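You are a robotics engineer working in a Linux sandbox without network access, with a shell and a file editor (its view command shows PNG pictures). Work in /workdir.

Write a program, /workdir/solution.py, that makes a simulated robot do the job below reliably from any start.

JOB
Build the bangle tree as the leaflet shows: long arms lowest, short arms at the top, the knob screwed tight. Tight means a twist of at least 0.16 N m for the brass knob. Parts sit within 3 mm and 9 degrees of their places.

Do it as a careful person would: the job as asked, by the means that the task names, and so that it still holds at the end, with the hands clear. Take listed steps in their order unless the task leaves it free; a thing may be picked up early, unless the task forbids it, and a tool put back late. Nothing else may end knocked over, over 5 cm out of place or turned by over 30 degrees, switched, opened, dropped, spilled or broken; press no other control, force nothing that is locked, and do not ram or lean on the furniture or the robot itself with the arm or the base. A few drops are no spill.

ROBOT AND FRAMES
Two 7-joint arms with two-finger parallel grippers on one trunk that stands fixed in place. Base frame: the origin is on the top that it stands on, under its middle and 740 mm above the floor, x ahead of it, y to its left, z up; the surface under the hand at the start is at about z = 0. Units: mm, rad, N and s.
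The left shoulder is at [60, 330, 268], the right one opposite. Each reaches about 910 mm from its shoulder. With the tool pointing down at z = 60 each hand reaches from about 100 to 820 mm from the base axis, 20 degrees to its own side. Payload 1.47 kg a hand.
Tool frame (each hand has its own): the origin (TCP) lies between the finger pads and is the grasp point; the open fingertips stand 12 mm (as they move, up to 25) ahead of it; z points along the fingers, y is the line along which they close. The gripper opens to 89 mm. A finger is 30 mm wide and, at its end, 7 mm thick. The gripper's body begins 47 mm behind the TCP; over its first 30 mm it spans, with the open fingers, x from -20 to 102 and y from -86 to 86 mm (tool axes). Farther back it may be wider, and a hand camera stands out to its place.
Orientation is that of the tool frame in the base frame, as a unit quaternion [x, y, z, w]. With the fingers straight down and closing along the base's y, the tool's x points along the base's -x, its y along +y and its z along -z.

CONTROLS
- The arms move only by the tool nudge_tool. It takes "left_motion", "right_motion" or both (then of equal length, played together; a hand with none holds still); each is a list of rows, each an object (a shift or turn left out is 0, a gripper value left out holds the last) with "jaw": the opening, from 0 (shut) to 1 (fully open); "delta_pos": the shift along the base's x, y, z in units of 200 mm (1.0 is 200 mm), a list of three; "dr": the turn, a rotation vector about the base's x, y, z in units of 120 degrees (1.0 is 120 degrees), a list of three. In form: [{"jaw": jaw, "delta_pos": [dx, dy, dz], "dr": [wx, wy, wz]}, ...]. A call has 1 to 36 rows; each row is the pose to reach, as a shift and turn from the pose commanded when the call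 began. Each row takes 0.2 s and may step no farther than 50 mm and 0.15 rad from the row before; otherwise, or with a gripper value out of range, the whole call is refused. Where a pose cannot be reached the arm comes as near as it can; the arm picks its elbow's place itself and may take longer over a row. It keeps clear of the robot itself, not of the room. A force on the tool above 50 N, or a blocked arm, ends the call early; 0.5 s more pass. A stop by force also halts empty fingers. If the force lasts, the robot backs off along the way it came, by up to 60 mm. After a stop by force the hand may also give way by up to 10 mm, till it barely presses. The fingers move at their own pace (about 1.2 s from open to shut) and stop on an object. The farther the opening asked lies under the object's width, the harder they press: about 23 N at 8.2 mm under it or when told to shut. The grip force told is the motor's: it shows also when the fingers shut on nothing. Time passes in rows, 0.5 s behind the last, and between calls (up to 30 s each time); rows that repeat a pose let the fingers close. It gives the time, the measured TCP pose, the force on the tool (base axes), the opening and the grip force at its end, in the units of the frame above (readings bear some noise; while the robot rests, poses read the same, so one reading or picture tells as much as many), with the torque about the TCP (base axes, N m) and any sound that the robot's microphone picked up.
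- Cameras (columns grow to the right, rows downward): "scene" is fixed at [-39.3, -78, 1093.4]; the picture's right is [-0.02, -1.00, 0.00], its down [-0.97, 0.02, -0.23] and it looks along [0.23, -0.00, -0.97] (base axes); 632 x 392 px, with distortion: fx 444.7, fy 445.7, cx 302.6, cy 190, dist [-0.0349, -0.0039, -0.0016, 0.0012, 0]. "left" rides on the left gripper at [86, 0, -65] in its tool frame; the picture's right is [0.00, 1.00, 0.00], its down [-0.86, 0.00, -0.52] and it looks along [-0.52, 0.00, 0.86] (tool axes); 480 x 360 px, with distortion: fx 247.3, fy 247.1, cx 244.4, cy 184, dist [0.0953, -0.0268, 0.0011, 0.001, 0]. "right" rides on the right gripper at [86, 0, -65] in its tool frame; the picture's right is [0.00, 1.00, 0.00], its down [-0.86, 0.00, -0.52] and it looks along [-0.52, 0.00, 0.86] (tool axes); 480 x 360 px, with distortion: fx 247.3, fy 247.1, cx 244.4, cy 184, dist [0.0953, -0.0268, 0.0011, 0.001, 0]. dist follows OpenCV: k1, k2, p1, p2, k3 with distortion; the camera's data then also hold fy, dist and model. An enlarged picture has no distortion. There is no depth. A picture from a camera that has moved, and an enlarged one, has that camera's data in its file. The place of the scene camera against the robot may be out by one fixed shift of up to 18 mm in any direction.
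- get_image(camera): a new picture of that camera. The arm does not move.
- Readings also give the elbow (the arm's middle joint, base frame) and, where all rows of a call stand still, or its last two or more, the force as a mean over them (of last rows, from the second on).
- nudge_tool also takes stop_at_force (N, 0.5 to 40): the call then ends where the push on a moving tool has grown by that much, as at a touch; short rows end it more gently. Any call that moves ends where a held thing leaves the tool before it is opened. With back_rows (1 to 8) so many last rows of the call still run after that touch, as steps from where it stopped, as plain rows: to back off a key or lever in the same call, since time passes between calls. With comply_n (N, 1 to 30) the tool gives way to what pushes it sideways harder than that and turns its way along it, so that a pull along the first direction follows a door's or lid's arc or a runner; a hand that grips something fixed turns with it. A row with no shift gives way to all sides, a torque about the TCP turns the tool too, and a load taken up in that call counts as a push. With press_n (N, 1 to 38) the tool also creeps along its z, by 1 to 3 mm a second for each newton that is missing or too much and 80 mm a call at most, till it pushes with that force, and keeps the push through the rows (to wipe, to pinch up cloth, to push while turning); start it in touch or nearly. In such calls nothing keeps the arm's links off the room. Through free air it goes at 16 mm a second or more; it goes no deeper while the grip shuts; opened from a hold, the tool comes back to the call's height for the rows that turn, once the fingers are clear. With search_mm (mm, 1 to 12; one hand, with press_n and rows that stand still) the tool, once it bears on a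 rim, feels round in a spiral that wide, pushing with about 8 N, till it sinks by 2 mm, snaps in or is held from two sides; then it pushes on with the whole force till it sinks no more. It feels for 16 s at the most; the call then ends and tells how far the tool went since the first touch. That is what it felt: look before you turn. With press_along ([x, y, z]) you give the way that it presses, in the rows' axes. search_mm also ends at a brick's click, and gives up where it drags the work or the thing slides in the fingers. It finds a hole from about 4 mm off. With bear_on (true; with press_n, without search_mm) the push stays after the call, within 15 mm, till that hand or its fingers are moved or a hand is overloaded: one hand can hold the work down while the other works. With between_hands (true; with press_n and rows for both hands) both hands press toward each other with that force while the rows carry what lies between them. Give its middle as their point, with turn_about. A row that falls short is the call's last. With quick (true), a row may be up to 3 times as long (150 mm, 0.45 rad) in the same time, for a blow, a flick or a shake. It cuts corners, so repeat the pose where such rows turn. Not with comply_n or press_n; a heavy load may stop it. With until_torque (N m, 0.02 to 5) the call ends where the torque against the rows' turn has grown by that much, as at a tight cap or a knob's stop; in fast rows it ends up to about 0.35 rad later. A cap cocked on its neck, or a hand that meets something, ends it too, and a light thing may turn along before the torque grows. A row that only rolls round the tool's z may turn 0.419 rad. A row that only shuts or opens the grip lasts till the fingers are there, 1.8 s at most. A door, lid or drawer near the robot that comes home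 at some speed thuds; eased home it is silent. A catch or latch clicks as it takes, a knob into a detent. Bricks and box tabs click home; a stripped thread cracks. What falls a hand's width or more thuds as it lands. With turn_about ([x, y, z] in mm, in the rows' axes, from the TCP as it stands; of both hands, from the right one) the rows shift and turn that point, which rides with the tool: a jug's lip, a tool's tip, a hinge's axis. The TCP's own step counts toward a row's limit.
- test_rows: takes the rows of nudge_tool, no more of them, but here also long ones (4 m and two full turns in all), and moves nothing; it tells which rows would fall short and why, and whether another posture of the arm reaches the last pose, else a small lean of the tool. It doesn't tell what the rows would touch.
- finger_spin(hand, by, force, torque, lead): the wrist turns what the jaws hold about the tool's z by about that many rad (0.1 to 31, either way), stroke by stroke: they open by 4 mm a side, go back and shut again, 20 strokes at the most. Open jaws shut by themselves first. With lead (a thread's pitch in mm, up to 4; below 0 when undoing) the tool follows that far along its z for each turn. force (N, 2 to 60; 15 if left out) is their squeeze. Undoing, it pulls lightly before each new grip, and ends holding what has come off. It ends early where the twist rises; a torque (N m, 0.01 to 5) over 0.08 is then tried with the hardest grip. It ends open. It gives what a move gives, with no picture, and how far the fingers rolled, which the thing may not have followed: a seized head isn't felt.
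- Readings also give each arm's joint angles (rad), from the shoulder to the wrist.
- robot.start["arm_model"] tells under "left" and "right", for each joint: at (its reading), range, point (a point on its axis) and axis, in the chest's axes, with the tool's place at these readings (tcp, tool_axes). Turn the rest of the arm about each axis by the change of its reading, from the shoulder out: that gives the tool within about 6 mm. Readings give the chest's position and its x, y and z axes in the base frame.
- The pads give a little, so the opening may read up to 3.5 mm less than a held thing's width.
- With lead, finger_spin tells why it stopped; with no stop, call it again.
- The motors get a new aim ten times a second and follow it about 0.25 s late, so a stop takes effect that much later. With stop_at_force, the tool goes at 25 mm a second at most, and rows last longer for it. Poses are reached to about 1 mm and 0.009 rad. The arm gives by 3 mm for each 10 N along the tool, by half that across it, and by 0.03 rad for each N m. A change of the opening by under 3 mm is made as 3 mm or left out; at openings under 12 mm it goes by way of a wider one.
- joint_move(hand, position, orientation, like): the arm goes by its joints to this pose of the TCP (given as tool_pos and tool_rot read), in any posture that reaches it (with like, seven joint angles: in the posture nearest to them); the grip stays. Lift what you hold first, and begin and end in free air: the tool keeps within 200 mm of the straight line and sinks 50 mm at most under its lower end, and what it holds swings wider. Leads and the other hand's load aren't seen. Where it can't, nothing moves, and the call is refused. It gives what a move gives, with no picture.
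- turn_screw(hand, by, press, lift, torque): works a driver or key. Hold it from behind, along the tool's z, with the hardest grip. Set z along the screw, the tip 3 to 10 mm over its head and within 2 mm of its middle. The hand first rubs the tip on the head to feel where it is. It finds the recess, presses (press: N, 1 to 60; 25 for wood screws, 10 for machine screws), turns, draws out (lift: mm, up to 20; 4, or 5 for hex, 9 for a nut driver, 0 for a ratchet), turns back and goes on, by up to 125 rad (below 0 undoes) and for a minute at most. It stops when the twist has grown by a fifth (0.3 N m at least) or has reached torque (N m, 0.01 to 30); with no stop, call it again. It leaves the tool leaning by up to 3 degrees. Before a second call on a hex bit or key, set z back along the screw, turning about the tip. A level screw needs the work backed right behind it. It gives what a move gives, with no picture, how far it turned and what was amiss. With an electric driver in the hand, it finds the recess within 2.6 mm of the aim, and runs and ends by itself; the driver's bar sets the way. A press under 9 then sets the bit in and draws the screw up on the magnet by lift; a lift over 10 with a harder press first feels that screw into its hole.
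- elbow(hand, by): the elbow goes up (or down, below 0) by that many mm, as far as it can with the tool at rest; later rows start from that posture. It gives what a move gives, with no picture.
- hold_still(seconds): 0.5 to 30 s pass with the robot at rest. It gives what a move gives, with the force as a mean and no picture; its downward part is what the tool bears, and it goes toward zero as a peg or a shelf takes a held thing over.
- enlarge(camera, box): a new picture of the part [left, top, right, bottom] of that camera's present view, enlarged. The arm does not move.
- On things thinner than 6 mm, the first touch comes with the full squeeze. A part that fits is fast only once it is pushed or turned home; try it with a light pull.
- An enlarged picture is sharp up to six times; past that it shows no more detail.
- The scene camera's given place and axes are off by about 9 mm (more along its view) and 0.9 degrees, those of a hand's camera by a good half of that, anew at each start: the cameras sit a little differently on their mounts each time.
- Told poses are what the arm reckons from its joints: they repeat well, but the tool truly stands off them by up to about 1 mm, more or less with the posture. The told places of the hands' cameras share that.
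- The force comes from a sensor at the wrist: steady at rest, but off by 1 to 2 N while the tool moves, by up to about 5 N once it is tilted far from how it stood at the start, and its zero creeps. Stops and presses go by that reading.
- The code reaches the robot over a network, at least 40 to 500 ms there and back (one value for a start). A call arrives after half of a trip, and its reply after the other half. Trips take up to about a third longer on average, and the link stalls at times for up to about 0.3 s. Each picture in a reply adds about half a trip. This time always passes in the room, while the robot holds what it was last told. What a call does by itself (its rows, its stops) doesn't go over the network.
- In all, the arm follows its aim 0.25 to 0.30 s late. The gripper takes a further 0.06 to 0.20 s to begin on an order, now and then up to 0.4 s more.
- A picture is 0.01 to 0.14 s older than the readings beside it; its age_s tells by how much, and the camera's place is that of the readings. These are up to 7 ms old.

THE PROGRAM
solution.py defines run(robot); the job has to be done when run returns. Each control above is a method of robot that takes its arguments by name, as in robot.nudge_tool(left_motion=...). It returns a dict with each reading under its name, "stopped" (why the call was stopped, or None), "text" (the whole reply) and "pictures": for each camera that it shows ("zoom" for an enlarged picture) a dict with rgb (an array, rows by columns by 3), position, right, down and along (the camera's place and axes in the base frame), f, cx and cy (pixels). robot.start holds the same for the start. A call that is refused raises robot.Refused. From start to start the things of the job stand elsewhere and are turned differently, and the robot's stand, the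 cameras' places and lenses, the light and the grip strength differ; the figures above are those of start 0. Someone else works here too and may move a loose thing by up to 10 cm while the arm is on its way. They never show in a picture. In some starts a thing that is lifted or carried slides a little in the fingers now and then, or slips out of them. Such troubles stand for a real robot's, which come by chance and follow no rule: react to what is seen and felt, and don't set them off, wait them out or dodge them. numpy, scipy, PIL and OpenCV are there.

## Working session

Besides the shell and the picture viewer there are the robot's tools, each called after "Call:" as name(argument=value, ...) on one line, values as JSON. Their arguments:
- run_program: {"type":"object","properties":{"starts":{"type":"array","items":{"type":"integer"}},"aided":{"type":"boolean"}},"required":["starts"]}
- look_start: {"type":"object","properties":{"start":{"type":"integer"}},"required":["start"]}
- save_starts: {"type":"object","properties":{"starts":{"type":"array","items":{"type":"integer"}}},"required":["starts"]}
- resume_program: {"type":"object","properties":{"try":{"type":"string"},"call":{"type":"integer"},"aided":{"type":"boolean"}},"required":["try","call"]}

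Start 0 reads:
time_s: 0.0
left_tool_pos: [377.6, 103.5, 338.6]
left_tool_rot: [-0.001, 1.0, 0.0, 0.0]
left_contact_force: [0.0, 0.0, 0.0]
left_moment: [0.0, 0.0, 0.0]
left_opening: 88.8
left_finger_force: 0.0
left_joint angles: [0.763, -0.302, -0.12, 2.03, -0.035, 1.412, -2.487]
left_elbow: [37.2, 360.0, 563.1]
right_tool_pos: [384.1, -257.6, 347.6]
right_tool_rot: [-0.001, 1.0, 0.0, 0.001]
right_contact_force: [0.0, 0.0, 0.0]
right_moment: [0.0, 0.0, 0.0]
right_opening: 88.8
right_finger_force: 0.1
right_joint angles: [1.302, -0.75, -0.714, 2.135, -0.463, 1.614, -2.428]
right_elbow: [48.0, -503.9, 510.0]
chest position: [0.1, 0.1, 268.0]
chest axes: [[1.0, 0.0004, 0.0], [-0.0004, 1.0, 0.0], [0.0, 0.0, 1.0]]
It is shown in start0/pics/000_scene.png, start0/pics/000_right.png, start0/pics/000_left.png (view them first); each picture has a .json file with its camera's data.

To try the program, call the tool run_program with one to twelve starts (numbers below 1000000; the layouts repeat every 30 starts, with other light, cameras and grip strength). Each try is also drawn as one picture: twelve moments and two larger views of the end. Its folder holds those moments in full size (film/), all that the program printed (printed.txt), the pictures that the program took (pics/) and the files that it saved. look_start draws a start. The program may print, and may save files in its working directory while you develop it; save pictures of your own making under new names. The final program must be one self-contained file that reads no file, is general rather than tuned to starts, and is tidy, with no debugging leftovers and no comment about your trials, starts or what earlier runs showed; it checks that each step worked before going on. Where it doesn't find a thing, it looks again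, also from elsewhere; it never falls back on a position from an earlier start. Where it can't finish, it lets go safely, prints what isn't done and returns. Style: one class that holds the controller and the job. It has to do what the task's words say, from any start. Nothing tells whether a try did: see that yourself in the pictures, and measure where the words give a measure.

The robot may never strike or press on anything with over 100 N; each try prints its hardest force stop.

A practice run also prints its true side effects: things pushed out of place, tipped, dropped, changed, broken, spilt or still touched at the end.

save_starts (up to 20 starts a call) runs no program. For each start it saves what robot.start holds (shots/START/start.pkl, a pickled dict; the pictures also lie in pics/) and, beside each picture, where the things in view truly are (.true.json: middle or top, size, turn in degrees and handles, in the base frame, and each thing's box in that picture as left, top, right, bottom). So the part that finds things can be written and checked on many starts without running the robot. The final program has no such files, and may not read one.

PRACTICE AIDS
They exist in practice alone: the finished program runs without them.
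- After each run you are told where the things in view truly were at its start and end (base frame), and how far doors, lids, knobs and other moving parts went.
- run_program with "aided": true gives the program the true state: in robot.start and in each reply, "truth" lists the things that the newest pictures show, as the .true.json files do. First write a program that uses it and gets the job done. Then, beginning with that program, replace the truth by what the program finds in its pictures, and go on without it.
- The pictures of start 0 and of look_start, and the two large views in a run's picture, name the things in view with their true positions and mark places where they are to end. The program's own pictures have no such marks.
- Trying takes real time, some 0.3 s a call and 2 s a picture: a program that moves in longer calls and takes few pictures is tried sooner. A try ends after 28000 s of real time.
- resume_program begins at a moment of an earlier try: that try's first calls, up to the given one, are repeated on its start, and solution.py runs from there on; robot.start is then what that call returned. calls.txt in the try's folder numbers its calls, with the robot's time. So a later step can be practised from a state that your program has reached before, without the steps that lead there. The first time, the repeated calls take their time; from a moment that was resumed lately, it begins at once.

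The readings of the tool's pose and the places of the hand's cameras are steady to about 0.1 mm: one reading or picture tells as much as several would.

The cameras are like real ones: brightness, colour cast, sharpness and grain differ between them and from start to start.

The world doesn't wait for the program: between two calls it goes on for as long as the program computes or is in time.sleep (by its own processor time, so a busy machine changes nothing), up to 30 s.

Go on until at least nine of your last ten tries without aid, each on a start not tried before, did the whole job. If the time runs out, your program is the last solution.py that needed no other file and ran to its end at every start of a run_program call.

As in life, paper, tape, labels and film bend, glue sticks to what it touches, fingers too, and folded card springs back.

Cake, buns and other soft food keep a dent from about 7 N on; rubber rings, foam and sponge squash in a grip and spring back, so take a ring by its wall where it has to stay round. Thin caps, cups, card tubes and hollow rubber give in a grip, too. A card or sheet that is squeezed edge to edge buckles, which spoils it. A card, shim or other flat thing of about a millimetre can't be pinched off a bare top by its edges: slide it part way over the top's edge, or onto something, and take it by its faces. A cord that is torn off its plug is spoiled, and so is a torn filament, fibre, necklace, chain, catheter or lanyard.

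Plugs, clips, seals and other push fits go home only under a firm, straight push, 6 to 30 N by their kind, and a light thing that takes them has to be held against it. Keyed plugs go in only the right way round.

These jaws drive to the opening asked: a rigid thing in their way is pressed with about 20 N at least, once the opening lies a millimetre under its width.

```bash
cd /workdir; ls -laR . | head -50; cat start0/pics/*.json; nproc; python3 -c "import cv2, scipy, numpy; print(cv2.__version__, scipy.__version__, numpy.__version__)"
```

```text
.:
total 16
drwxr-xr-x  4 agent agent 4096 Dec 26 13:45 .
drwxr-xr-x 22 root  root  4096 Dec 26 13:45 ..
drwxr-xr-x  2 agent agent 4096 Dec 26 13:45 pics
drwxr-xr-x  3 agent agent 4096 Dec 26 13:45 start0

./pics:
total 8
drwxr-xr-x 2 agent agent 4096 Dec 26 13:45 .
drwxr-xr-x 4 agent agent 4096 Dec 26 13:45 ..

./start0:
total 12
drwxr-xr-x 3 agent agent 4096 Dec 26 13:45 .
drwxr-xr-x 4 agent agent 4096 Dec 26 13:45 ..
drwxr-xr-x 2 agent agent 4096 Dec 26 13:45 pics

./start0/pics:
total 800
drwxr-xr-x 2 agent agent   4096 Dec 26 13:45 .
drwxr-xr-x 3 agent agent   4096 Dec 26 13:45 ..
-rw-r--r-- 1 agent agent    269 Jan  1  1970 000_left.json
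-rw-r--r-- 1 agent agent 243164 Jan  1  1970 000_left.png
-rw-r--r-- 1 agent agent    268 Jan  1  1970 000_right.json
-rw-r--r-- 1 agent agent 225598 Jan  1  1970 000_right.png
-rw-r--r-- 1 agent agent    277 Jan  1  1970 000_scene.json
-rw-r--r-- 1 agent agent 321882 Jan  1  1970 000_scene.png
{"position": [291.6, 103.2, 403.5], "right": [-0.0006, 1.0, 0.0003], "down": [0.8564, 0.0003, 0.5163], "along": [0.5164, 0.0005, -0.8564], "f": 247.3, "cx": 244.4, "cy": 184.0, "fy": 247.1, "dist": [0.0953, -0.0268, 0.0011, 0.001, 0], "model": "radial", "age_s": 0.024}{"position": [297.7, -258.2, 413.1], "right": [-0.001, 1.0, 0.0005], "down": [0.8556, 0.0005, 0.5177], "along": [0.5177, 0.0009, -0.8556], "f": 247.3, "cx": 244.4, "cy": 184.0, "fy": 247.1, "dist": [0.0953, -0.0268, 0.0011, 0.001, 0], "model": "radial", "age_s": 0.04}{"position": [-39.3, -78.0, 1093.4], "right": [-0.0216, -0.9998, 0.0], "down": [-0.9733, 0.0211, -0.2284], "along": [0.2283, -0.0049, -0.9736], "f": 444.7, "cx": 302.6, "cy": 190.0, "fy": 445.7, "dist": [-0.0349, -0.0039, -0.0016, 0.0012, 0], "model": "radial", "age_s": 0.051}2
4.12.0 1.16.1 2.3.5
```

View /workdir/start0/pics/000_scene.png

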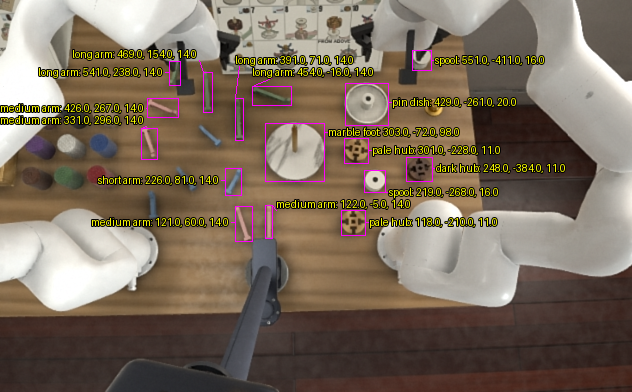

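View /workdir/start0/pics/000_right.png

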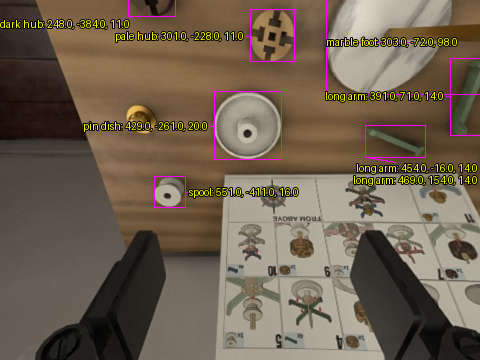

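View /workdir/start0/pics/000_left.png

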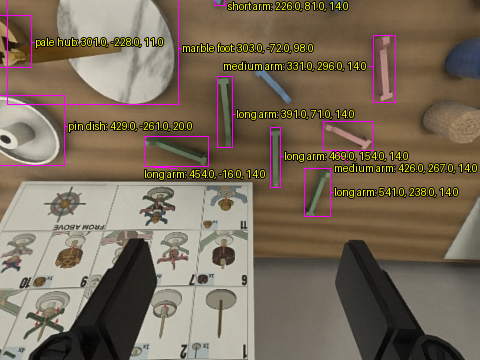

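Call:
save_starts(starts=[0,1,2,3,4,5,6,7,8,9,10,11,12,13,14])

```text
shots/0: start.pkl, pics/000_scene.true.json, pics/000_right.true.json, pics/000_left.true.json
shots/1: start.pkl, pics/000_scene.true.json, pics/000_right.true.json, pics/000_left.true.json
shots/2: start.pkl, pics/000_scene.true.json, pics/000_right.true.json, pics/000_left.true.json
shots/3: start.pkl, pics/000_scene.true.json, pics/000_right.true.json, pics/000_left.true.json
shots/4: start.pkl, pics/000_scene.true.json, pics/000_right.true.json, pics/000_left.true.json
shots/5: start.pkl, pics/000_scene.true.json, pics/000_right.true.json, pics/000_left.true.json
shots/6: start.pkl, pics/000_scene.true.json, pics/000_right.true.json, pics/000_left.true.json
shots/7: start.pkl, pics/000_scene.true.json, pics/000_right.true.json, pics/000_left.true.json
shots/8: start.pkl, pics/000_scene.true.json, pics/000_right.true.json, pics/000_left.true.json
shots/9: start.pkl, pics/000_scene.true.json, pics/000_right.true.json, pics/000_left.true.json
shots/10: start.pkl, pics/000_scene.true.json, pics/000_right.true.json, pics/000_left.true.json
shots/11: start.pkl, pics/000_scene.true.json, pics/000_right.true.json, pics/000_left.true.json
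shots/12: start.pkl, pics/000_scene.true.json, pics/000_right.true.json, pics/000_left.true.json
shots/13: start.pkl, pics/000_scene.true.json, pics/000_right.true.json, pics/000_left.true.json
shots/14: start.pkl, pics/000_scene.true.json, pics/000_right.true.json, pics/000_left.true.json
```

Call:
look_start(start=1)

```text
time_s: 0.0
left_tool_pos: [377.0, 105.9, 333.8]
left_tool_rot: [0.0, 1.0, 0.0, 0.0]
left_contact_force: [0.0, 0.0, 0.0]
left_moment: [0.0, 0.0, 0.0]
left_opening: 88.9
left_finger_force: 0.0
left_joint angles: [0.869, -0.314, -0.213, 2.049, -0.066, 1.401, -2.463]
left_elbow: [41.0, 369.0, 563.1]
right_tool_pos: [432.2, -165.6, 288.8]
right_tool_rot: [0.0, 1.0, 0.0, 0.001]
right_contact_force: [0.0, 0.0, 0.0]
right_moment: [0.0, 0.0, 0.0]
right_opening: 88.9
right_finger_force: 0.1
right_joint angles: [1.501, -0.438, -0.913, 2.107, -0.354, 1.326, -2.417]
right_elbow: [94.8, -428.0, 547.1]
chest position: [0.0, -0.1, 268.1]
chest axes: [[1.0, 0.0004, 0.0], [-0.0004, 1.0, 0.0], [0.0, 0.0, 1.0]]
pictures: runs/002_start1/pics/000_scene.png, runs/002_start1/pics/000_right.png, runs/002_start1/pics/000_left.png
```

```bash
cd /workdir; ls shots/0/pics; for c in scene left right; do echo $c; python3 -c "
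import json
d=json.load(open('shots/0/pics/000_$c.true.json'))
if isinstance(d,dict):
  for k,v in d.items():
    if isinstance(v,list):
      print(k)
      for x in v: print('  ',x)
    else: print(k,v)
else:
  for x in d: print(x)
"; done; python3 -c "
import pickle
d=pickle.load(open('shots/0/start.pkl','rb'))
for k,v in d.items():
  if k!='pictures': print(k,v)
print({k:(v if k!='rgb' else v.shape) for k,v in d['pictures']['left'].items()})
"
```

```text
000_left.json
000_left.png
000_left.true.json
000_right.json
000_right.png
000_right.true.json
000_scene.json
000_scene.png
000_scene.true.json
scene
time_s 0.0
things
   {'name': 'marble foot', 'centre': [303.0, -72.0, 98.0], 'size': [150.0, 150.0, 196.0], 'yaw': 58.0, 'tilt': 0, 'foot_top_z': [0.0, 196.0], 'box': [265, 123, 324, 181]}
   {'name': 'pin dish', 'centre': [429.0, -261.0, 20.0], 'size': [112.0, 112.0, 40.0], 'yaw': 165.0, 'tilt': 0, 'foot_top_z': [0.0, 40.0], 'box': [345, 83, 388, 125]}
   {'name': 'pale hub', 'centre': [118.0, -210.0, 11.0], 'size': [58.0, 58.0, 22.0], 'yaw': 179.0, 'tilt': 0, 'foot_top_z': [0.0, 22.0], 'box': [341, 210, 365, 235]}
   {'name': 'long arm', 'centre': [454.0, -16.0, 14.0], 'size': [103.0, 16.0, 28.0], 'yaw': -113.0, 'tilt': 0, 'foot_top_z': [0.0, 29.0], 'box': [252, 86, 291, 105]}
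   {'name': 'long arm', 'centre': [391.0, 71.0, 14.0], 'size': [103.0, 16.0, 28.0], 'yaw': 3.0, 'tilt': 0, 'foot_top_z': [0.0, 29.0], 'box': [235, 98, 243, 140]}
   {'name': 'long arm', 'centre': [469.0, 154.0, 14.0], 'size': [103.0, 16.0, 28.0], 'yaw': 4.0, 'tilt': 0, 'foot_top_z': [0.0, 29.0], 'box': [203, 72, 212, 112]}
   {'name': 'long arm', 'centre': [541.0, 238.0, 14.0], 'size': [103.0, 16.0, 28.0], 'yaw': 171.0, 'tilt': 0, 'foot_top_z': [0.0, 29.0], 'box': [169, 61, 180, 85]}
   {'name': 'spool', 'centre': [551.0, -411.0, 16.0], 'size': [48.0, 48.0, 32.0], 'yaw': -8.0, 'tilt': 0, 'foot_top_z': [0.0, 32.0], 'box': [412, 50, 431, 70]}
   {'name': 'dark hub', 'centre': [248.0, -384.0, 11.0], 'size': [58.0, 58.0, 22.0], 'yaw': 7.0, 'tilt': 0, 'foot_top_z': [0.0, 22.0], 'box': [406, 157, 432, 181]}
   {'name': 'medium arm', 'centre': [426.0, 267.0, 14.0], 'size': [84.0, 16.0, 28.0], 'yaw': -115.0, 'tilt': 0, 'foot_top_z': [0.0, 29.0], 'box': [147, 98, 178, 117]}
   {'name': 'medium arm', 'centre': [331.0, 296.0, 14.0], 'size': [84.0, 16.0, 28.0], 'yaw': -159.0, 'tilt': 0, 'foot_top_z': [0.0, 29.0], 'box': [141, 128, 157, 159]}
   {'name': 'medium arm', 'centre': [122.0, -5.0, 14.0], 'size': [84.0, 16.0, 28.0], 'yaw': -1.0, 'tilt': 0, 'foot_top_z': [0.0, 29.0], 'box': [265, 205, 272, 238]}
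   {'name': 'medium arm', 'centre': [121.0, 60.0, 14.0], 'size': [84.0, 16.0, 28.0], 'yaw': 18.0, 'tilt': 0, 'foot_top_z': [0.0, 29.0], 'box': [235, 206, 252, 241]}
   {'name': 'spool', 'centre': [219.0, -268.0, 16.0], 'size': [48.0, 48.0, 32.0], 'yaw': -12.0, 'tilt': 0, 'foot_top_z': [0.0, 32.0], 'box': [364, 170, 385, 192]}
   {'name': 'pale hub', 'centre': [301.0, -228.0, 11.0], 'size': [58.0, 58.0, 22.0], 'yaw': 79.0, 'tilt': 0, 'foot_top_z': [0.0, 22.0], 'box': [344, 138, 368, 163]}
   {'name': 'short arm', 'centre': [226.0, 81.0, 14.0], 'size': [65.0, 16.0, 28.0], 'yaw': -29.0, 'tilt': 0, 'foot_top_z': [0.0, 29.0], 'box': [225, 168, 241, 195]}
left
time_s 0.0
things
   {'name': 'marble foot', 'centre': [303.0, -72.0, 98.0], 'size': [150.0, 150.0, 196.0], 'yaw': 58.0, 'tilt': 0, 'foot_top_z': [0.0, 196.0], 'box': [7, -7, 178, 104]}
   {'name': 'pin dish', 'centre': [429.0, -261.0, 20.0], 'size': [112.0, 112.0, 40.0], 'yaw': 165.0, 'tilt': 0, 'foot_top_z': [0.0, 40.0], 'box': [-9, 95, 64, 165]}
   {'name': 'pale hub', 'centre': [118.0, -210.0, 11.0], 'size': [58.0, 58.0, 22.0], 'yaw': 179.0, 'tilt': 0, 'foot_top_z': [0.0, 22.0]}
   {'name': 'long arm', 'centre': [454.0, -16.0, 14.0], 'size': [103.0, 16.0, 28.0], 'yaw': -113.0, 'tilt': 0, 'foot_top_z': [0.0, 29.0], 'box': [144, 136, 208, 166]}
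   {'name': 'long arm', 'centre': [391.0, 71.0, 14.0], 'size': [103.0, 16.0, 28.0], 'yaw': 3.0, 'tilt': 0, 'foot_top_z': [0.0, 29.0], 'box': [217, 76, 232, 147]}
   {'name': 'long arm', 'centre': [469.0, 154.0, 14.0], 'size': [103.0, 16.0, 28.0], 'yaw': 4.0, 'tilt': 0, 'foot_top_z': [0.0, 29.0], 'box': [270, 127, 280, 187]}
   {'name': 'long arm', 'centre': [541.0, 238.0, 14.0], 'size': [103.0, 16.0, 28.0], 'yaw': 171.0, 'tilt': 0, 'foot_top_z': [0.0, 29.0], 'box': [304, 168, 330, 216]}
   {'name': 'spool', 'centre': [551.0, -411.0, 16.0], 'size': [48.0, 48.0, 32.0], 'yaw': -8.0, 'tilt': 0, 'foot_top_z': [0.0, 32.0]}
   {'name': 'dark hub', 'centre': [248.0, -384.0, 11.0], 'size': [58.0, 58.0, 22.0], 'yaw': 7.0, 'tilt': 0, 'foot_top_z': [0.0, 22.0]}
   {'name': 'medium arm', 'centre': [426.0, 267.0, 14.0], 'size': [84.0, 16.0, 28.0], 'yaw': -115.0, 'tilt': 0, 'foot_top_z': [0.0, 29.0], 'box': [323, 121, 372, 150]}
   {'name': 'medium arm', 'centre': [331.0, 296.0, 14.0], 'size': [84.0, 16.0, 28.0], 'yaw': -159.0, 'tilt': 0, 'foot_top_z': [0.0, 29.0], 'box': [373, 35, 395, 102]}
   {'name': 'medium arm', 'centre': [122.0, -5.0, 14.0], 'size': [84.0, 16.0, 28.0], 'yaw': -1.0, 'tilt': 0, 'foot_top_z': [0.0, 29.0]}
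   {'name': 'medium arm', 'centre': [121.0, 60.0, 14.0], 'size': [84.0, 16.0, 28.0], 'yaw': 18.0, 'tilt': 0, 'foot_top_z': [0.0, 29.0]}
   {'name': 'spool', 'centre': [219.0, -268.0, 16.0], 'size': [48.0, 48.0, 32.0], 'yaw': -12.0, 'tilt': 0, 'foot_top_z': [0.0, 32.0]}
   {'name': 'pale hub', 'centre': [301.0, -228.0, 11.0], 'size': [58.0, 58.0, 22.0], 'yaw': 79.0, 'tilt': 0, 'foot_top_z': [0.0, 22.0], 'box': [-11, 15, 31, 67]}
   {'name': 'short arm', 'centre': [226.0, 81.0, 14.0], 'size': [65.0, 16.0, 28.0], 'yaw': -29.0, 'tilt': 0, 'foot_top_z': [0.0, 29.0], 'box': [214, -1, 224, 5]}
right
time_s 0.0
things
   {'name': 'marble foot', 'centre': [303.0, -72.0, 98.0], 'size': [150.0, 150.0, 196.0], 'yaw': 58.0, 'tilt': 0, 'foot_top_z': [0.0, 196.0], 'box': [326, -8, 502, 94]}
   {'name': 'pin dish', 'centre': [429.0, -261.0, 20.0], 'size': [112.0, 112.0, 40.0], 'yaw': 165.0, 'tilt': 0, 'foot_top_z': [0.0, 40.0], 'box': [214, 91, 281, 159]}
   {'name': 'pale hub', 'centre': [118.0, -210.0, 11.0], 'size': [58.0, 58.0, 22.0], 'yaw': 179.0, 'tilt': 0, 'foot_top_z': [0.0, 22.0]}
   {'name': 'long arm', 'centre': [454.0, -16.0, 14.0], 'size': [103.0, 16.0, 28.0], 'yaw': -113.0, 'tilt': 0, 'foot_top_z': [0.0, 29.0], 'box': [365, 125, 425, 157]}
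   {'name': 'long arm', 'centre': [391.0, 71.0, 14.0], 'size': [103.0, 16.0, 28.0], 'yaw': 3.0, 'tilt': 0, 'foot_top_z': [0.0, 29.0], 'box': [450, 58, 493, 135]}
   {'name': 'long arm', 'centre': [469.0, 154.0, 14.0], 'size': [103.0, 16.0, 28.0], 'yaw': 4.0, 'tilt': 0, 'foot_top_z': [0.0, 29.0], 'box': [481, 130, 499, 178]}
   {'name': 'long arm', 'centre': [541.0, 238.0, 14.0], 'size': [103.0, 16.0, 28.0], 'yaw': 171.0, 'tilt': 0, 'foot_top_z': [0.0, 29.0]}
   {'name': 'spool', 'centre': [551.0, -411.0, 16.0], 'size': [48.0, 48.0, 32.0], 'yaw': -8.0, 'tilt': 0, 'foot_top_z': [0.0, 32.0], 'box': [154, 176, 185, 207]}
   {'name': 'dark hub', 'centre': [248.0, -384.0, 11.0], 'size': [58.0, 58.0, 22.0], 'yaw': 7.0, 'tilt': 0, 'foot_top_z': [0.0, 22.0], 'box': [128, -3, 175, 16]}
   {'name': 'medium arm', 'centre': [426.0, 267.0, 14.0], 'size': [84.0, 16.0, 28.0], 'yaw': -115.0, 'tilt': 0, 'foot_top_z': [0.0, 29.0]}
   {'name': 'medium arm', 'centre': [331.0, 296.0, 14.0], 'size': [84.0, 16.0, 28.0], 'yaw': -159.0, 'tilt': 0, 'foot_top_z': [0.0, 29.0]}
   {'name': 'medium arm', 'centre': [122.0, -5.0, 14.0], 'size': [84.0, 16.0, 28.0], 'yaw': -1.0, 'tilt': 0, 'foot_top_z': [0.0, 29.0]}
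   {'name': 'medium arm', 'centre': [121.0, 60.0, 14.0], 'size': [84.0, 16.0, 28.0], 'yaw': 18.0, 'tilt': 0, 'foot_top_z': [0.0, 29.0]}
   {'name': 'spool', 'centre': [219.0, -268.0, 16.0], 'size': [48.0, 48.0, 32.0], 'yaw': -12.0, 'tilt': 0, 'foot_top_z': [0.0, 32.0]}
   {'name': 'pale hub', 'centre': [301.0, -228.0, 11.0], 'size': [58.0, 58.0, 22.0], 'yaw': 79.0, 'tilt': 0, 'foot_top_z': [0.0, 22.0], 'box': [250, 9, 294, 61]}
   {'name': 'short arm', 'centre': [226.0, 81.0, 14.0], 'size': [65.0, 16.0, 28.0], 'yaw': -29.0, 'tilt': 0, 'foot_top_z': [0.0, 29.0]}
stopped None
text time_s: 0.0
left_tool_pos: [377.6, 103.5, 338.6]
left_tool_rot: [-0.001, 1.0, 0.0, 0.0]
left_contact_force: [0.0, 0.0, 0.0]
left_moment: [0.0, 0.0, 0.0]
left_opening: 88.8
left_finger_force: 0.0
left_joint angles: [0.763, -0.302, -0.12, 2.03, -0.035, 1.412, -2.487]
left_elbow: [37.2, 360.0, 563.1]
right_tool_pos: [384.1, -257.6, 347.6]
right_tool_rot: [-0.001, 1.0, 0.0, 0.001]
right_contact_force: [0.0, 0.0, 0.0]
right_moment: [0.0, 0.0, 0.0]
right_opening: 88.8
right_finger_force: 0.1
right_joint angles: [1.302, -0.75, -0.714, 2.135, -0.463, 1.614, -2.428]
right_elbow: [48.0, -503.9, 510.0]
chest position: [0.1, 0.1, 268.0]
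chest axes: [[1.0, 0.0004, 0.0], [-0.0004, 1.0, 0.0], [0.0, 0.0, 1.0]]
time_s 0.0
left_tool_pos [377.6, 103.5, 338.6]
left_tool_rot [-0.001, 1.0, 0.0, 0.0]
left_contact_force [0.0, 0.0, 0.0]
left_moment [0.0, 0.0, 0.0]
left_opening 88.8
left_finger_force 0.0
left_joint angles [0.763, -0.302, -0.12, 2.03, -0.035, 1.412, -2.487]
left_elbow [37.2, 360.0, 563.1]
right_tool_pos [384.1, -257.6, 347.6]
right_tool_rot [-0.001, 1.0, 0.0, 0.001]
right_contact_force [0.0, 0.0, 0.0]
right_moment [0.0, 0.0, 0.0]
right_opening 88.8
right_finger_force 0.1
right_joint angles [1.302, -0.75, -0.714, 2.135, -0.463, 1.614, -2.428]
right_elbow [48.0, -503.9, 510.0]
chest position [0.1, 0.1, 268.0]
chest axes [[1.0, 0.0004, 0.0], [-0.0004, 1.0, 0.0], [0.0, 0.0, 1.0]]
arm_model {'left': {'at': [0.76306, -0.30159, -0.1206, 2.02964, -0.0356, 1.41215, -2.48744], 'range': [[-3.05433, 3.05433], [-2.02458, 2.05949], [-3.05433, 3.05433], [-0.05236, 3.15905], [-3.05433, 3.05433], [-1.65806, 3.10669], [-3.05433, 3.05433]], 'point': [[60.0, 330.0, 0.0], [60.0, 330.0, 0.0], [-2.9, 390.1, 279.8], [37.4, 360.3, 295.3], [317.4, 149.4, 317.5], [317.4, 149.4, 317.5], [377.6, 103.2, 220.4]], 'axis': [[0.0, 0.0, -1.0], [0.6911, 0.7228, 0.0], [0.2146, -0.2052, -0.9549], [0.6031, 0.7969, -0.0357], [-0.7839, 0.6003, 0.1586], [0.608, 0.794, -0.0005], [0.0008, 0.0, 1.0]], 'slides': [False, False, False, False, False, False, False], 'tcp': [377.5, 103.2, 70.6], 'tool_axes': [[-1.0, -0.0007, 0.0008], [-0.0007, 1.0, 0.0], [-0.0008, 0.0, -1.0]]}, 'right': {'at': [1.30114, -0.74979, -0.71332, 2.13401, -0.46286, 1.61478, -2.42828], 'range': [[-3.05433, 3.05433], [-2.02458, 2.05949], [-3.05433, 3.05433], [-0.05236, 3.15905], [-3.05433, 3.05433], [-1.65806, 3.10669], [-3.05433, 3.05433]], 'point': [[60.0, -330.0, 0.0], [60.0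, -330.0, 0.0], [6.8, -522.5, 214.5], [47.7, -503.6, 241.5], [326.5, -307.6, 326.2], [326.5, -307.6, 326.2], [384.0, -257.8, 229.3]], 'axis': [[0.0, 0.0, 1.0], [-0.9639, 0.2664, 0.0], [-0.1815, -0.6568, 0.7319], [-0.6014, 0.663, 0.4459], [0.7548, 0.6544, 0.045], [-0.6551, 0.7556, -0.0002], [0.0009, 0.0005, -1.0]], 'slides': [False, False, False, False, False, False, False], 'tcp': [384.1, -257.7, 79.5], 'tool_axes': [[-1.0, -0.001, -0.0009], [-0.001, 1.0, 0.0005], [0.0009, 0.0005, -1.0]]}}
{'position': array([291.6, 103.2, 403.5]), 'right': array([-6.e-04,  1.e+00,  3.e-04]), 'down': array([8.564e-01, 3.000e-04, 5.163e-01]), 'along': array([ 5.164e-01,  5.000e-04, -8.564e-01]), 'f': 247.3, 'cx': 244.4, 'cy': 184.0, 'fy': 247.1, 'dist': array([ 0.0953, -0.0268,  0.0011,  0.001 ,  0.    ]), 'model': 'radial', 'age_s': 0.024, 'rgb': (360, 480, 3)}
```

View /workdir/runs/002_start1/pics/000_scene.png

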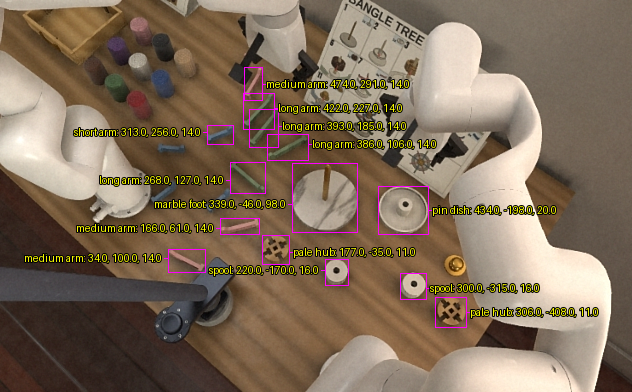

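```bash
cd /workdir; mkdir -p dev; cat > dev/mont.py <<'E'
import pickle,cv2,numpy as np,sys
ims=[]
for s in range(15):
    d=pickle.load(open(f'shots/{s}/start.pkl','rb'))
    p=d['pictures']['scene']
    print(s,p['rgb'].shape,p['position'],p['along'],round(p['f']),d['pictures']['left']['rgb'].shape,d['pictures']['left']['f'],d['left_tool_pos'],d['right_tool_pos'],d['chest position'])
    im=p['rgb'][:,:,::-1].copy()
    cv2.putText(im,str(s),(5,20),0,0.7,(0,255,255),2)
    ims.append(im)
for k in range(3):
    g=ims[k*6:k*6+6]
    while len(g)<6: g.append(np.zeros_like(ims[0]))
    cv2.imwrite(f'pics/mont{k}.png',np.vstack([np.hstack(g[i:i+2]) for i in (0,2,4)]))
E
python3 dev/mont.py
```

```text
0 (392, 632, 3) [ -39.3  -78.  1093.4] [ 0.2283 -0.0049 -0.9736] 445 (360, 480, 3) 247.3 [377.6, 103.5, 338.6] [384.1, -257.6, 347.6] [0.1, 0.1, 268.0]
1 (392, 632, 3) [ -50.3 -281.8 1109.2] [ 0.2992  0.2399 -0.9236] 520 (360, 480, 3) 247.3 [377.0, 105.9, 333.8] [432.2, -165.6, 288.8] [0.0, -0.1, 268.1]
2 (392, 632, 3) [  23.7 -218.9 1111. ] [ 0.225   0.0643 -0.9722] 522 (360, 480, 3) 247.3 [381.6, 87.6, 317.9] [409.7, -215.8, 285.9] [0.0, 0.2, 268.0]
3 (392, 632, 3) [  43.  -390.4 1062.9] [ 0.1706  0.0138 -0.9852] 490 (360, 480, 3) 247.3 [462.2, -21.3, 349.0] [68.0, -730.1, 342.3] [0.0, 0.1, 268.2]
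4 (392, 632, 3) [ -74.    37.6 1097.8] [ 0.3139  0.0075 -0.9494] 522 (360, 480, 3) 247.3 [435.3, 470.2, 249.3] [516.3, -0.4, 312.4] [0.1, 0.0, 268.0]
5 (392, 632, 3) [ -56.9 -121.6 1022.6] [ 0.3657  0.131  -0.9215] 522 (360, 480, 3) 247.3 [413.5, 207.8, 278.3] [439.1, -146.8, 264.7] [0.3, -0.0, 268.0]
6 (392, 632, 3) [ -14.7 -146.1 1102.2] [ 0.2668  0.1437 -0.953 ] 522 (360, 480, 3) 247.3 [472.7, 364.1, 282.2] [384.5, -74.0, 328.5] [-0.2, 0.1, 268.1]
7 (392, 632, 3) [  38.7 -122.3 1090.7] [ 0.193 -0.172 -0.966] 397 (360, 480, 3) 247.3 [496.4, -13.0, 305.6] [320.8, -479.3, 261.9] [0.0, -0.1, 268.0]
8 (392, 632, 3) [-106.  -201.2 1480.3] [ 0.2648 -0.1579 -0.9513] 522 (360, 480, 3) 247.3 [460.9, -43.7, 244.4] [68.4, -730.4, 306.2] [0.0, -0.2, 268.1]
9 (392, 632, 3) [  71.9 -212.6 1101.3] [ 0.0941 -0.0789 -0.9924] 443 (360, 480, 3) 247.3 [462.3, -17.8, 252.1] [549.7, -330.4, 252.3] [-0.0, -0.0, 268.1]
10 (392, 632, 3) [  92.1  -32.4 1082. ] [ 0.1983 -0.0279 -0.9797] 522 (360, 480, 3) 247.3 [434.5, 161.6, 266.5] [410.0, -214.6, 276.3] [0.1, 0.1, 267.9]
11 (392, 632, 3) [  67.8  127.  1108. ] [ 0.139  -0.0921 -0.986 ] 427 (360, 480, 3) 247.3 [411.2, 213.0, 289.3] [437.2, -149.8, 262.8] [-0.0, 0.1, 268.0]
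12 (392, 632, 3) [ -279.  -1218.7   942.4] [ 0.4215  0.6395 -0.6429] 522 (360, 480, 3) 247.3 [389.2, -43.8, 300.0] [346.7, -438.9, 336.5] [0.0, 0.0, 268.0]
13 (392, 632, 3) [ -10.7  -22.4 1122.1] [ 0.178  -0.2166 -0.9599] 453 (360, 480, 3) 247.3 [388.7, -52.2, 321.5] [185.9, -710.5, 244.1] [0.1, -0.0, 268.1]
14 (392, 632, 3) [ -23.5 -120.9 1023.3] [ 0.2652 -0.1952 -0.9442] 515 (360, 480, 3) 247.3 [463.2, -21.2, 282.6] [349.2, -404.3, 347.3] [-0.0, 0.1, 268.1]
```

View /workdir/pics/mont0.png

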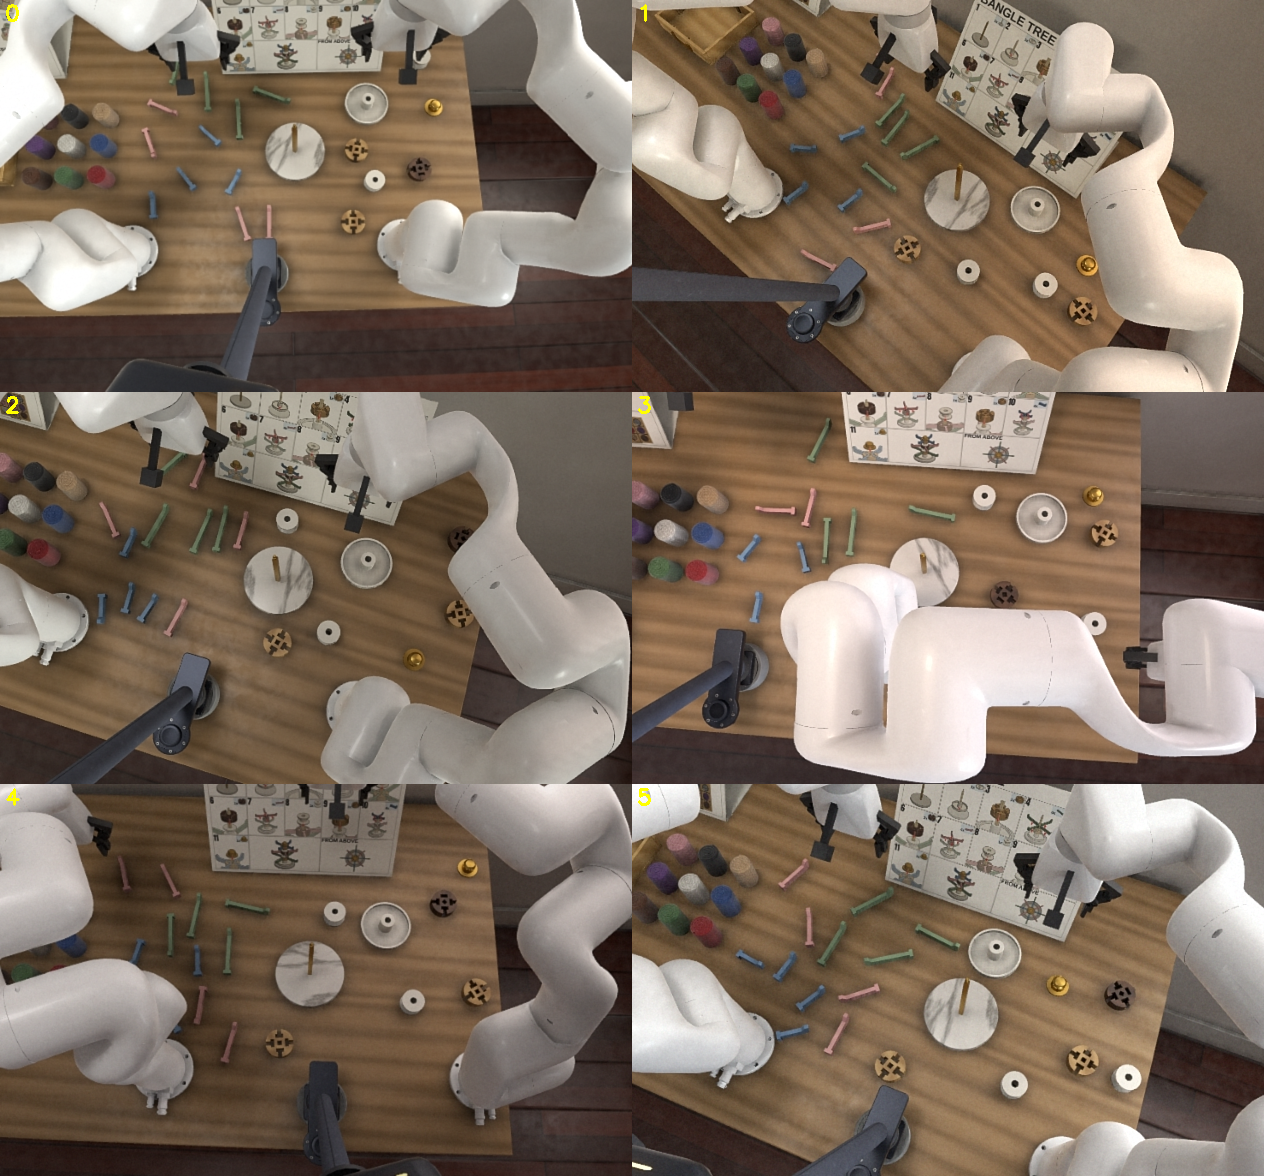

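View /workdir/pics/mont1.png

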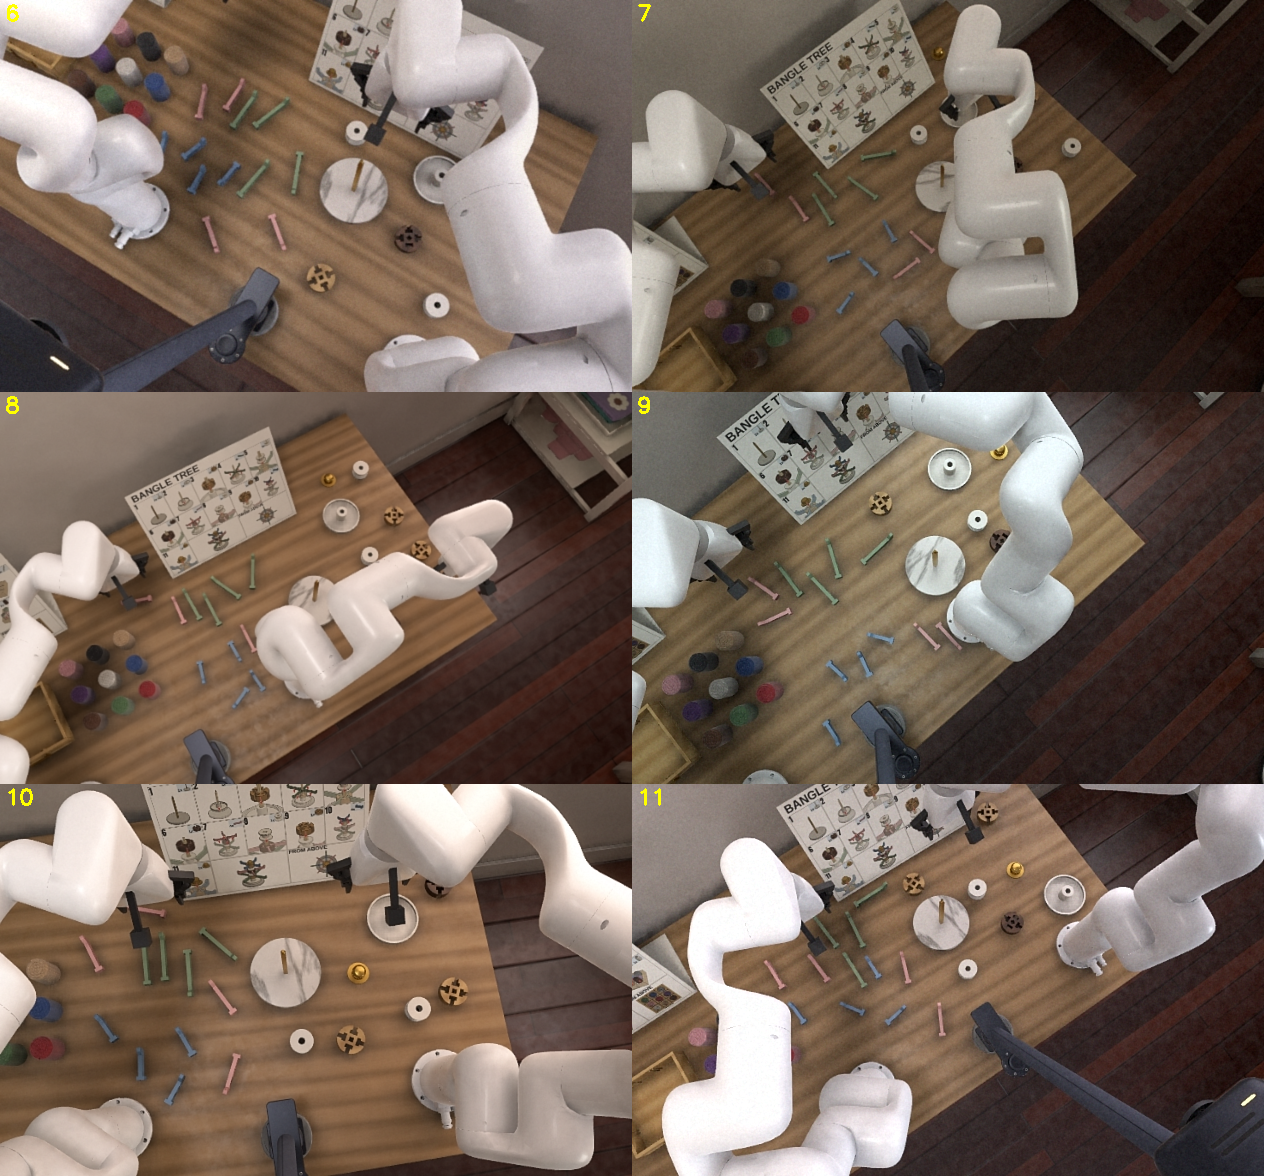

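Call:
save_starts(starts=[15,16,17,18,19,20,21,22,23,24,25,26,27,28,29])

```text
shots/15: start.pkl, pics/000_scene.true.json, pics/000_right.true.json, pics/000_left.true.json
shots/16: start.pkl, pics/000_scene.true.json, pics/000_right.true.json, pics/000_left.true.json
shots/17: start.pkl, pics/000_scene.true.json, pics/000_right.true.json, pics/000_left.true.json
shots/18: start.pkl, pics/000_scene.true.json, pics/000_right.true.json, pics/000_left.true.json
shots/19: start.pkl, pics/000_scene.true.json, pics/000_right.true.json, pics/000_left.true.json
shots/20: start.pkl, pics/000_scene.true.json, pics/000_right.true.json, pics/000_left.true.json
shots/21: start.pkl, pics/000_scene.true.json, pics/000_right.true.json, pics/000_left.true.json
shots/22: start.pkl, pics/000_scene.true.json, pics/000_right.true.json, pics/000_left.true.json
shots/23: start.pkl, pics/000_scene.true.json, pics/000_right.true.json, pics/000_left.true.json
shots/24: start.pkl, pics/000_scene.true.json, pics/000_right.true.json, pics/000_left.true.json
shots/25: start.pkl, pics/000_scene.true.json, pics/000_right.true.json, pics/000_left.true.json
shots/26: start.pkl, pics/000_scene.true.json, pics/000_right.true.json, pics/000_left.true.json
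shots/27: start.pkl, pics/000_scene.true.json, pics/000_right.true.json, pics/000_left.true.json
shots/28: start.pkl, pics/000_scene.true.json, pics/000_right.true.json, pics/000_left.true.json
shots/29: start.pkl, pics/000_scene.true.json, pics/000_right.true.json, pics/000_left.true.json
```

```bash
cd /workdir; cat > dev/base.py <<'E'
import numpy as np, cv2
from scipy.spatial.transform import Rotation as Rot
DOWN=Rot.from_quat([0,1,0,0])
class B:
    def __init__(s,robot):
        s.r=robot; s.last=robot.start
        s.pos={h:np.array(robot.start[h+'_tool_pos'],float) for h in('left','right')}
        s.rot={h:Rot.from_quat(robot.start[h+'_tool_rot']) for h in('left','right')}
    def move(s,h,p=None,R=None,jaw=None,step=45,**kw):
        p=s.pos[h] if p is None else np.array(p,float); R=s.rot[h] if R is None else R
        d=p-s.pos[h]; w=(R*s.rot[h].inv()).as_rotvec()
        n=max(1,int(np.ceil(max(np.linalg.norm(d)/step,np.linalg.norm(w)/0.14))))
        rows=[]
        for i in range(1,n+1):
            row={'delta_pos':list(d*i/n/200),'dr':list(w*i/n/np.radians(120))}
            if jaw is not None: row['jaw']=jaw
            rows.append(row)
        o=s.r.nudge_tool(**{h+'_motion':rows},**kw); s.last=o
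        s.pos[h]=p; s.rot[h]=R
        if o['stopped']:
            print('STOP',o['stopped'])
            s.pos[h]=np.array(o[h+'_tool_pos']); s.rot[h]=Rot.from_quat(o[h+'_tool_rot'])
        return o
def save(n,p): cv2.imwrite(n+'.png',p['rgb'][:,:,::-1])
E
cat dev/base.py > solution.py; cat >> solution.py <<'E'
def run(robot):
    b=B(robot)
    o=b.move('left',[300,300,338])
    print(o['text']); print(o.keys(), o['pictures'].keys())
    # right hand: camera looks at leaflet
    o=b.move('right',[420,-90,330],Rot.from_euler('y',-15,degrees=True)*DOWN)
    print(o['text'])
    o=robot.get_image(camera='right'); print(o['text'])
    for i in range(3):
        for j in range(2):
            box=[100+i*100-10,80+j*90-10,100+i*100+110,80+j*90+100]
            o=robot.enlarge(camera='right',box=box)
            p=o['pictures']['zoom']; print({k:(v if k!='rgb' else v.shape) for k,v in p.items()})
    print(o['text'])
    o=robot.enlarge(camera='scene',box=[215,0,415,100])
    p=o['pictures']['zoom']; print({k:(v if k!='rgb' else v.shape) for k,v in p.items()})
E
```

```text
(no output)
```

Call:
run_program(starts=[0], aided=true)

```text
start 0: the program ran to its end; ended at 6 s after 10 calls; force stops 0; side effects: none; picture: runs/004_start0/film.png
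truly, at the start (base frame, mm): marble foot middle [303.0, -72.0, 98.0], turned 58.0 degrees; pin dish middle [429.0, -261.0, 20.0], turned 165.0 degrees; pale hub middle [118.0, -210.0, 11.0], turned 179.0 degrees; long arm middle [454.0, -16.0, 14.0], turned -113.0 degrees; long arm middle [391.0, 71.0, 14.0], turned 3.0 degrees; long arm middle [469.0, 154.0, 14.0], turned 4.0 degrees; long arm middle [541.0, 238.0, 14.0], turned 171.0 degrees; spool middle [551.0, -411.0, 16.0], turned -8.0 degrees; dark hub middle [248.0, -384.0, 11.0], turned 7.0 degrees; medium arm middle [426.0, 267.0, 14.0], turned -115.0 degrees; medium arm middle [331.0, 296.0, 14.0], turned -159.0 degrees; medium arm middle [122.0, -5.0, 14.0], turned -1.0 degrees; medium arm middle [121.0, 60.0, 14.0], turned 18.0 degrees; spool middle [219.0, -268.0, 16.0], turned -12.0 degrees; pale hub middle [301.0, -228.0, 11.0], turned 79.0 degrees; short arm middle [226.0, 81.0, 14.0], turned -29.0 degrees
truly, at the end (base frame, mm): marble foot middle [303.0, -72.0, 98.0], turned 58.0 degrees; pin dish middle [429.0, -261.0, 20.0], turned 165.0 degrees; pale hub middle [118.0, -210.0, 11.0], turned 179.0 degrees; long arm middle [454.0, -16.0, 14.0], turned -113.0 degrees; long arm middle [391.0, 71.0, 14.0], turned 3.0 degrees; long arm middle [469.0, 154.0, 14.0], turned 4.0 degrees; long arm middle [541.0, 238.0, 14.0], turned 171.0 degrees; spool middle [551.0, -411.0, 16.0], turned -8.0 degrees; dark hub middle [248.0, -384.0, 11.0], turned 7.0 degrees; medium arm middle [426.0, 267.0, 14.0], turned -115.0 degrees; medium arm middle [331.0, 296.0, 14.0], turned -159.0 degrees; medium arm middle [122.0, -5.0, 14.0], turned -1.0 degrees; medium arm middle [121.0, 60.0, 14.0], turned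 18.0 degrees; spool middle [219.0, -268.0, 16.0], turned -12.0 degrees; pale hub middle [301.0, -228.0, 11.0], turned 79.0 degrees; short arm middle [226.0, 81.0, 14.0], turned -29.0 degrees
0.0, 0.0]
left_opening: 88.8
left_finger_force: 0.1
left_joint angles: [0.614, -0.866, -0.29, 2.377, -0.22, 1.607, -2.724]
left_elbow: [-87.0, 451.7, 495.9]
right_tool_pos: [419.8, -90.2, 329.5]
right_tool_rot: [-0.002, 0.992, 0.0, 0.128]
right_contact_force: [0.1, 0.1, -0.7]
right_moment: [0.0, 0.0, 0.0]
right_opening: 88.8
right_finger_force: 0.1
right_joint angles: [1.459, -0.426, -0.653, 2.124, -0.473, 1.215, -2.182]
right_elbow: [82.1, -416.1, 551.9]
right joints allow a turn about the tool's z of: [5.585, -1.396]
chest position: [0.1, 0.1, 268.0]
chest axes: [[1.0, 0.0001, 0.0], [-0.0001, 1.0, 0.0], [0.0, 0.0, 1.0]]
taken
{'position': array([319.3, -91.3, 370.9]), 'right': array([-0.003 ,  1.    ,  0.0036]), 'down': array([ 6.949e-01, -4.000e-04,  7.191e-01]), 'along': array([ 0.7191,  0.0047, -0.6949]), 'f': 820.2, 'cx': 544.6, 'cy': 371.4, 'age_s': 0.05, 'rgb': (358, 480, 3)}
{'position': array([319.3, -91.4, 370.9]), 'right': array([-0.0031,  1.    ,  0.0037]), 'down': array([ 6.95e-01, -5.00e-04,  7.19e-01]), 'along': array([ 0.719 ,  0.0049, -0.6949]), 'f': 814.3, 'cx': 542.5, 'cy': 78.8, 'age_s': 0.027, 'rgb': (358, 480, 3)}
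{'position': array([319.3, -91.4, 370.9]), 'right': array([-0.003 ,  1.    ,  0.0038]), 'down': array([ 6.95e-01, -6.00e-04,  7.19e-01]), 'along': array([ 0.719 ,  0.0049, -0.695 ]), 'f': 819.0, 'cx': 221.7, 'cy': 371.4, 'age_s': 0.05, 'rgb': (358, 480, 3)}
{'position': array([319.3, -91.4, 370.9]), 'right': array([-0.003 ,  1.    ,  0.0038]), 'down': array([ 6.949e-01, -6.000e-04,  7.191e-01]), 'along': array([ 0.7191,  0.0048, -0.6949]), 'f': 812.6, 'cx': 222.1, 'cy': 78.9, 'age_s': 0.037, 'rgb': (358, 480, 3)}
{'position': array([319.4, -91.4, 370.9]), 'right': array([-0.003 ,  1.    ,  0.0037]), 'down': array([ 6.949e-01, -6.000e-04,  7.191e-01]), 'along': array([ 0.7191,  0.0048, -0.6949]), 'f': 821.5, 'cx': -99.4, 'cy': 371.5, 'age_s': 0.047, 'rgb': (358, 480, 3)}
{'position': array([319.4, -91.4, 370.9]), 'right': array([-0.0029,  1.    ,  0.0037]), 'down': array([ 6.949e-01, -6.000e-04,  7.191e-01]), 'along': array([ 0.7191,  0.0048, -0.6949]), 'f': 815.5, 'cx': -97.3, 'cy': 78.9, 'age_s': 0.047, 'rgb': (358, 480, 3)}
3.30 times; it has an f, cx and cy of its own
{'position': array([ -39.3,  -78. , 1093.4]), 'right': array([-0.0216, -0.9998,  0.    ]), 'down': array([-0.9733,  0.0211, -0.2284]), 'along': array([ 0.2283, -0.0049, -0.9736]), 'f': 1395.5, 'cx': 277.2, 'cy': 634.9, 'age_s': 0.048, 'rgb': (389, 632, 3)}
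```

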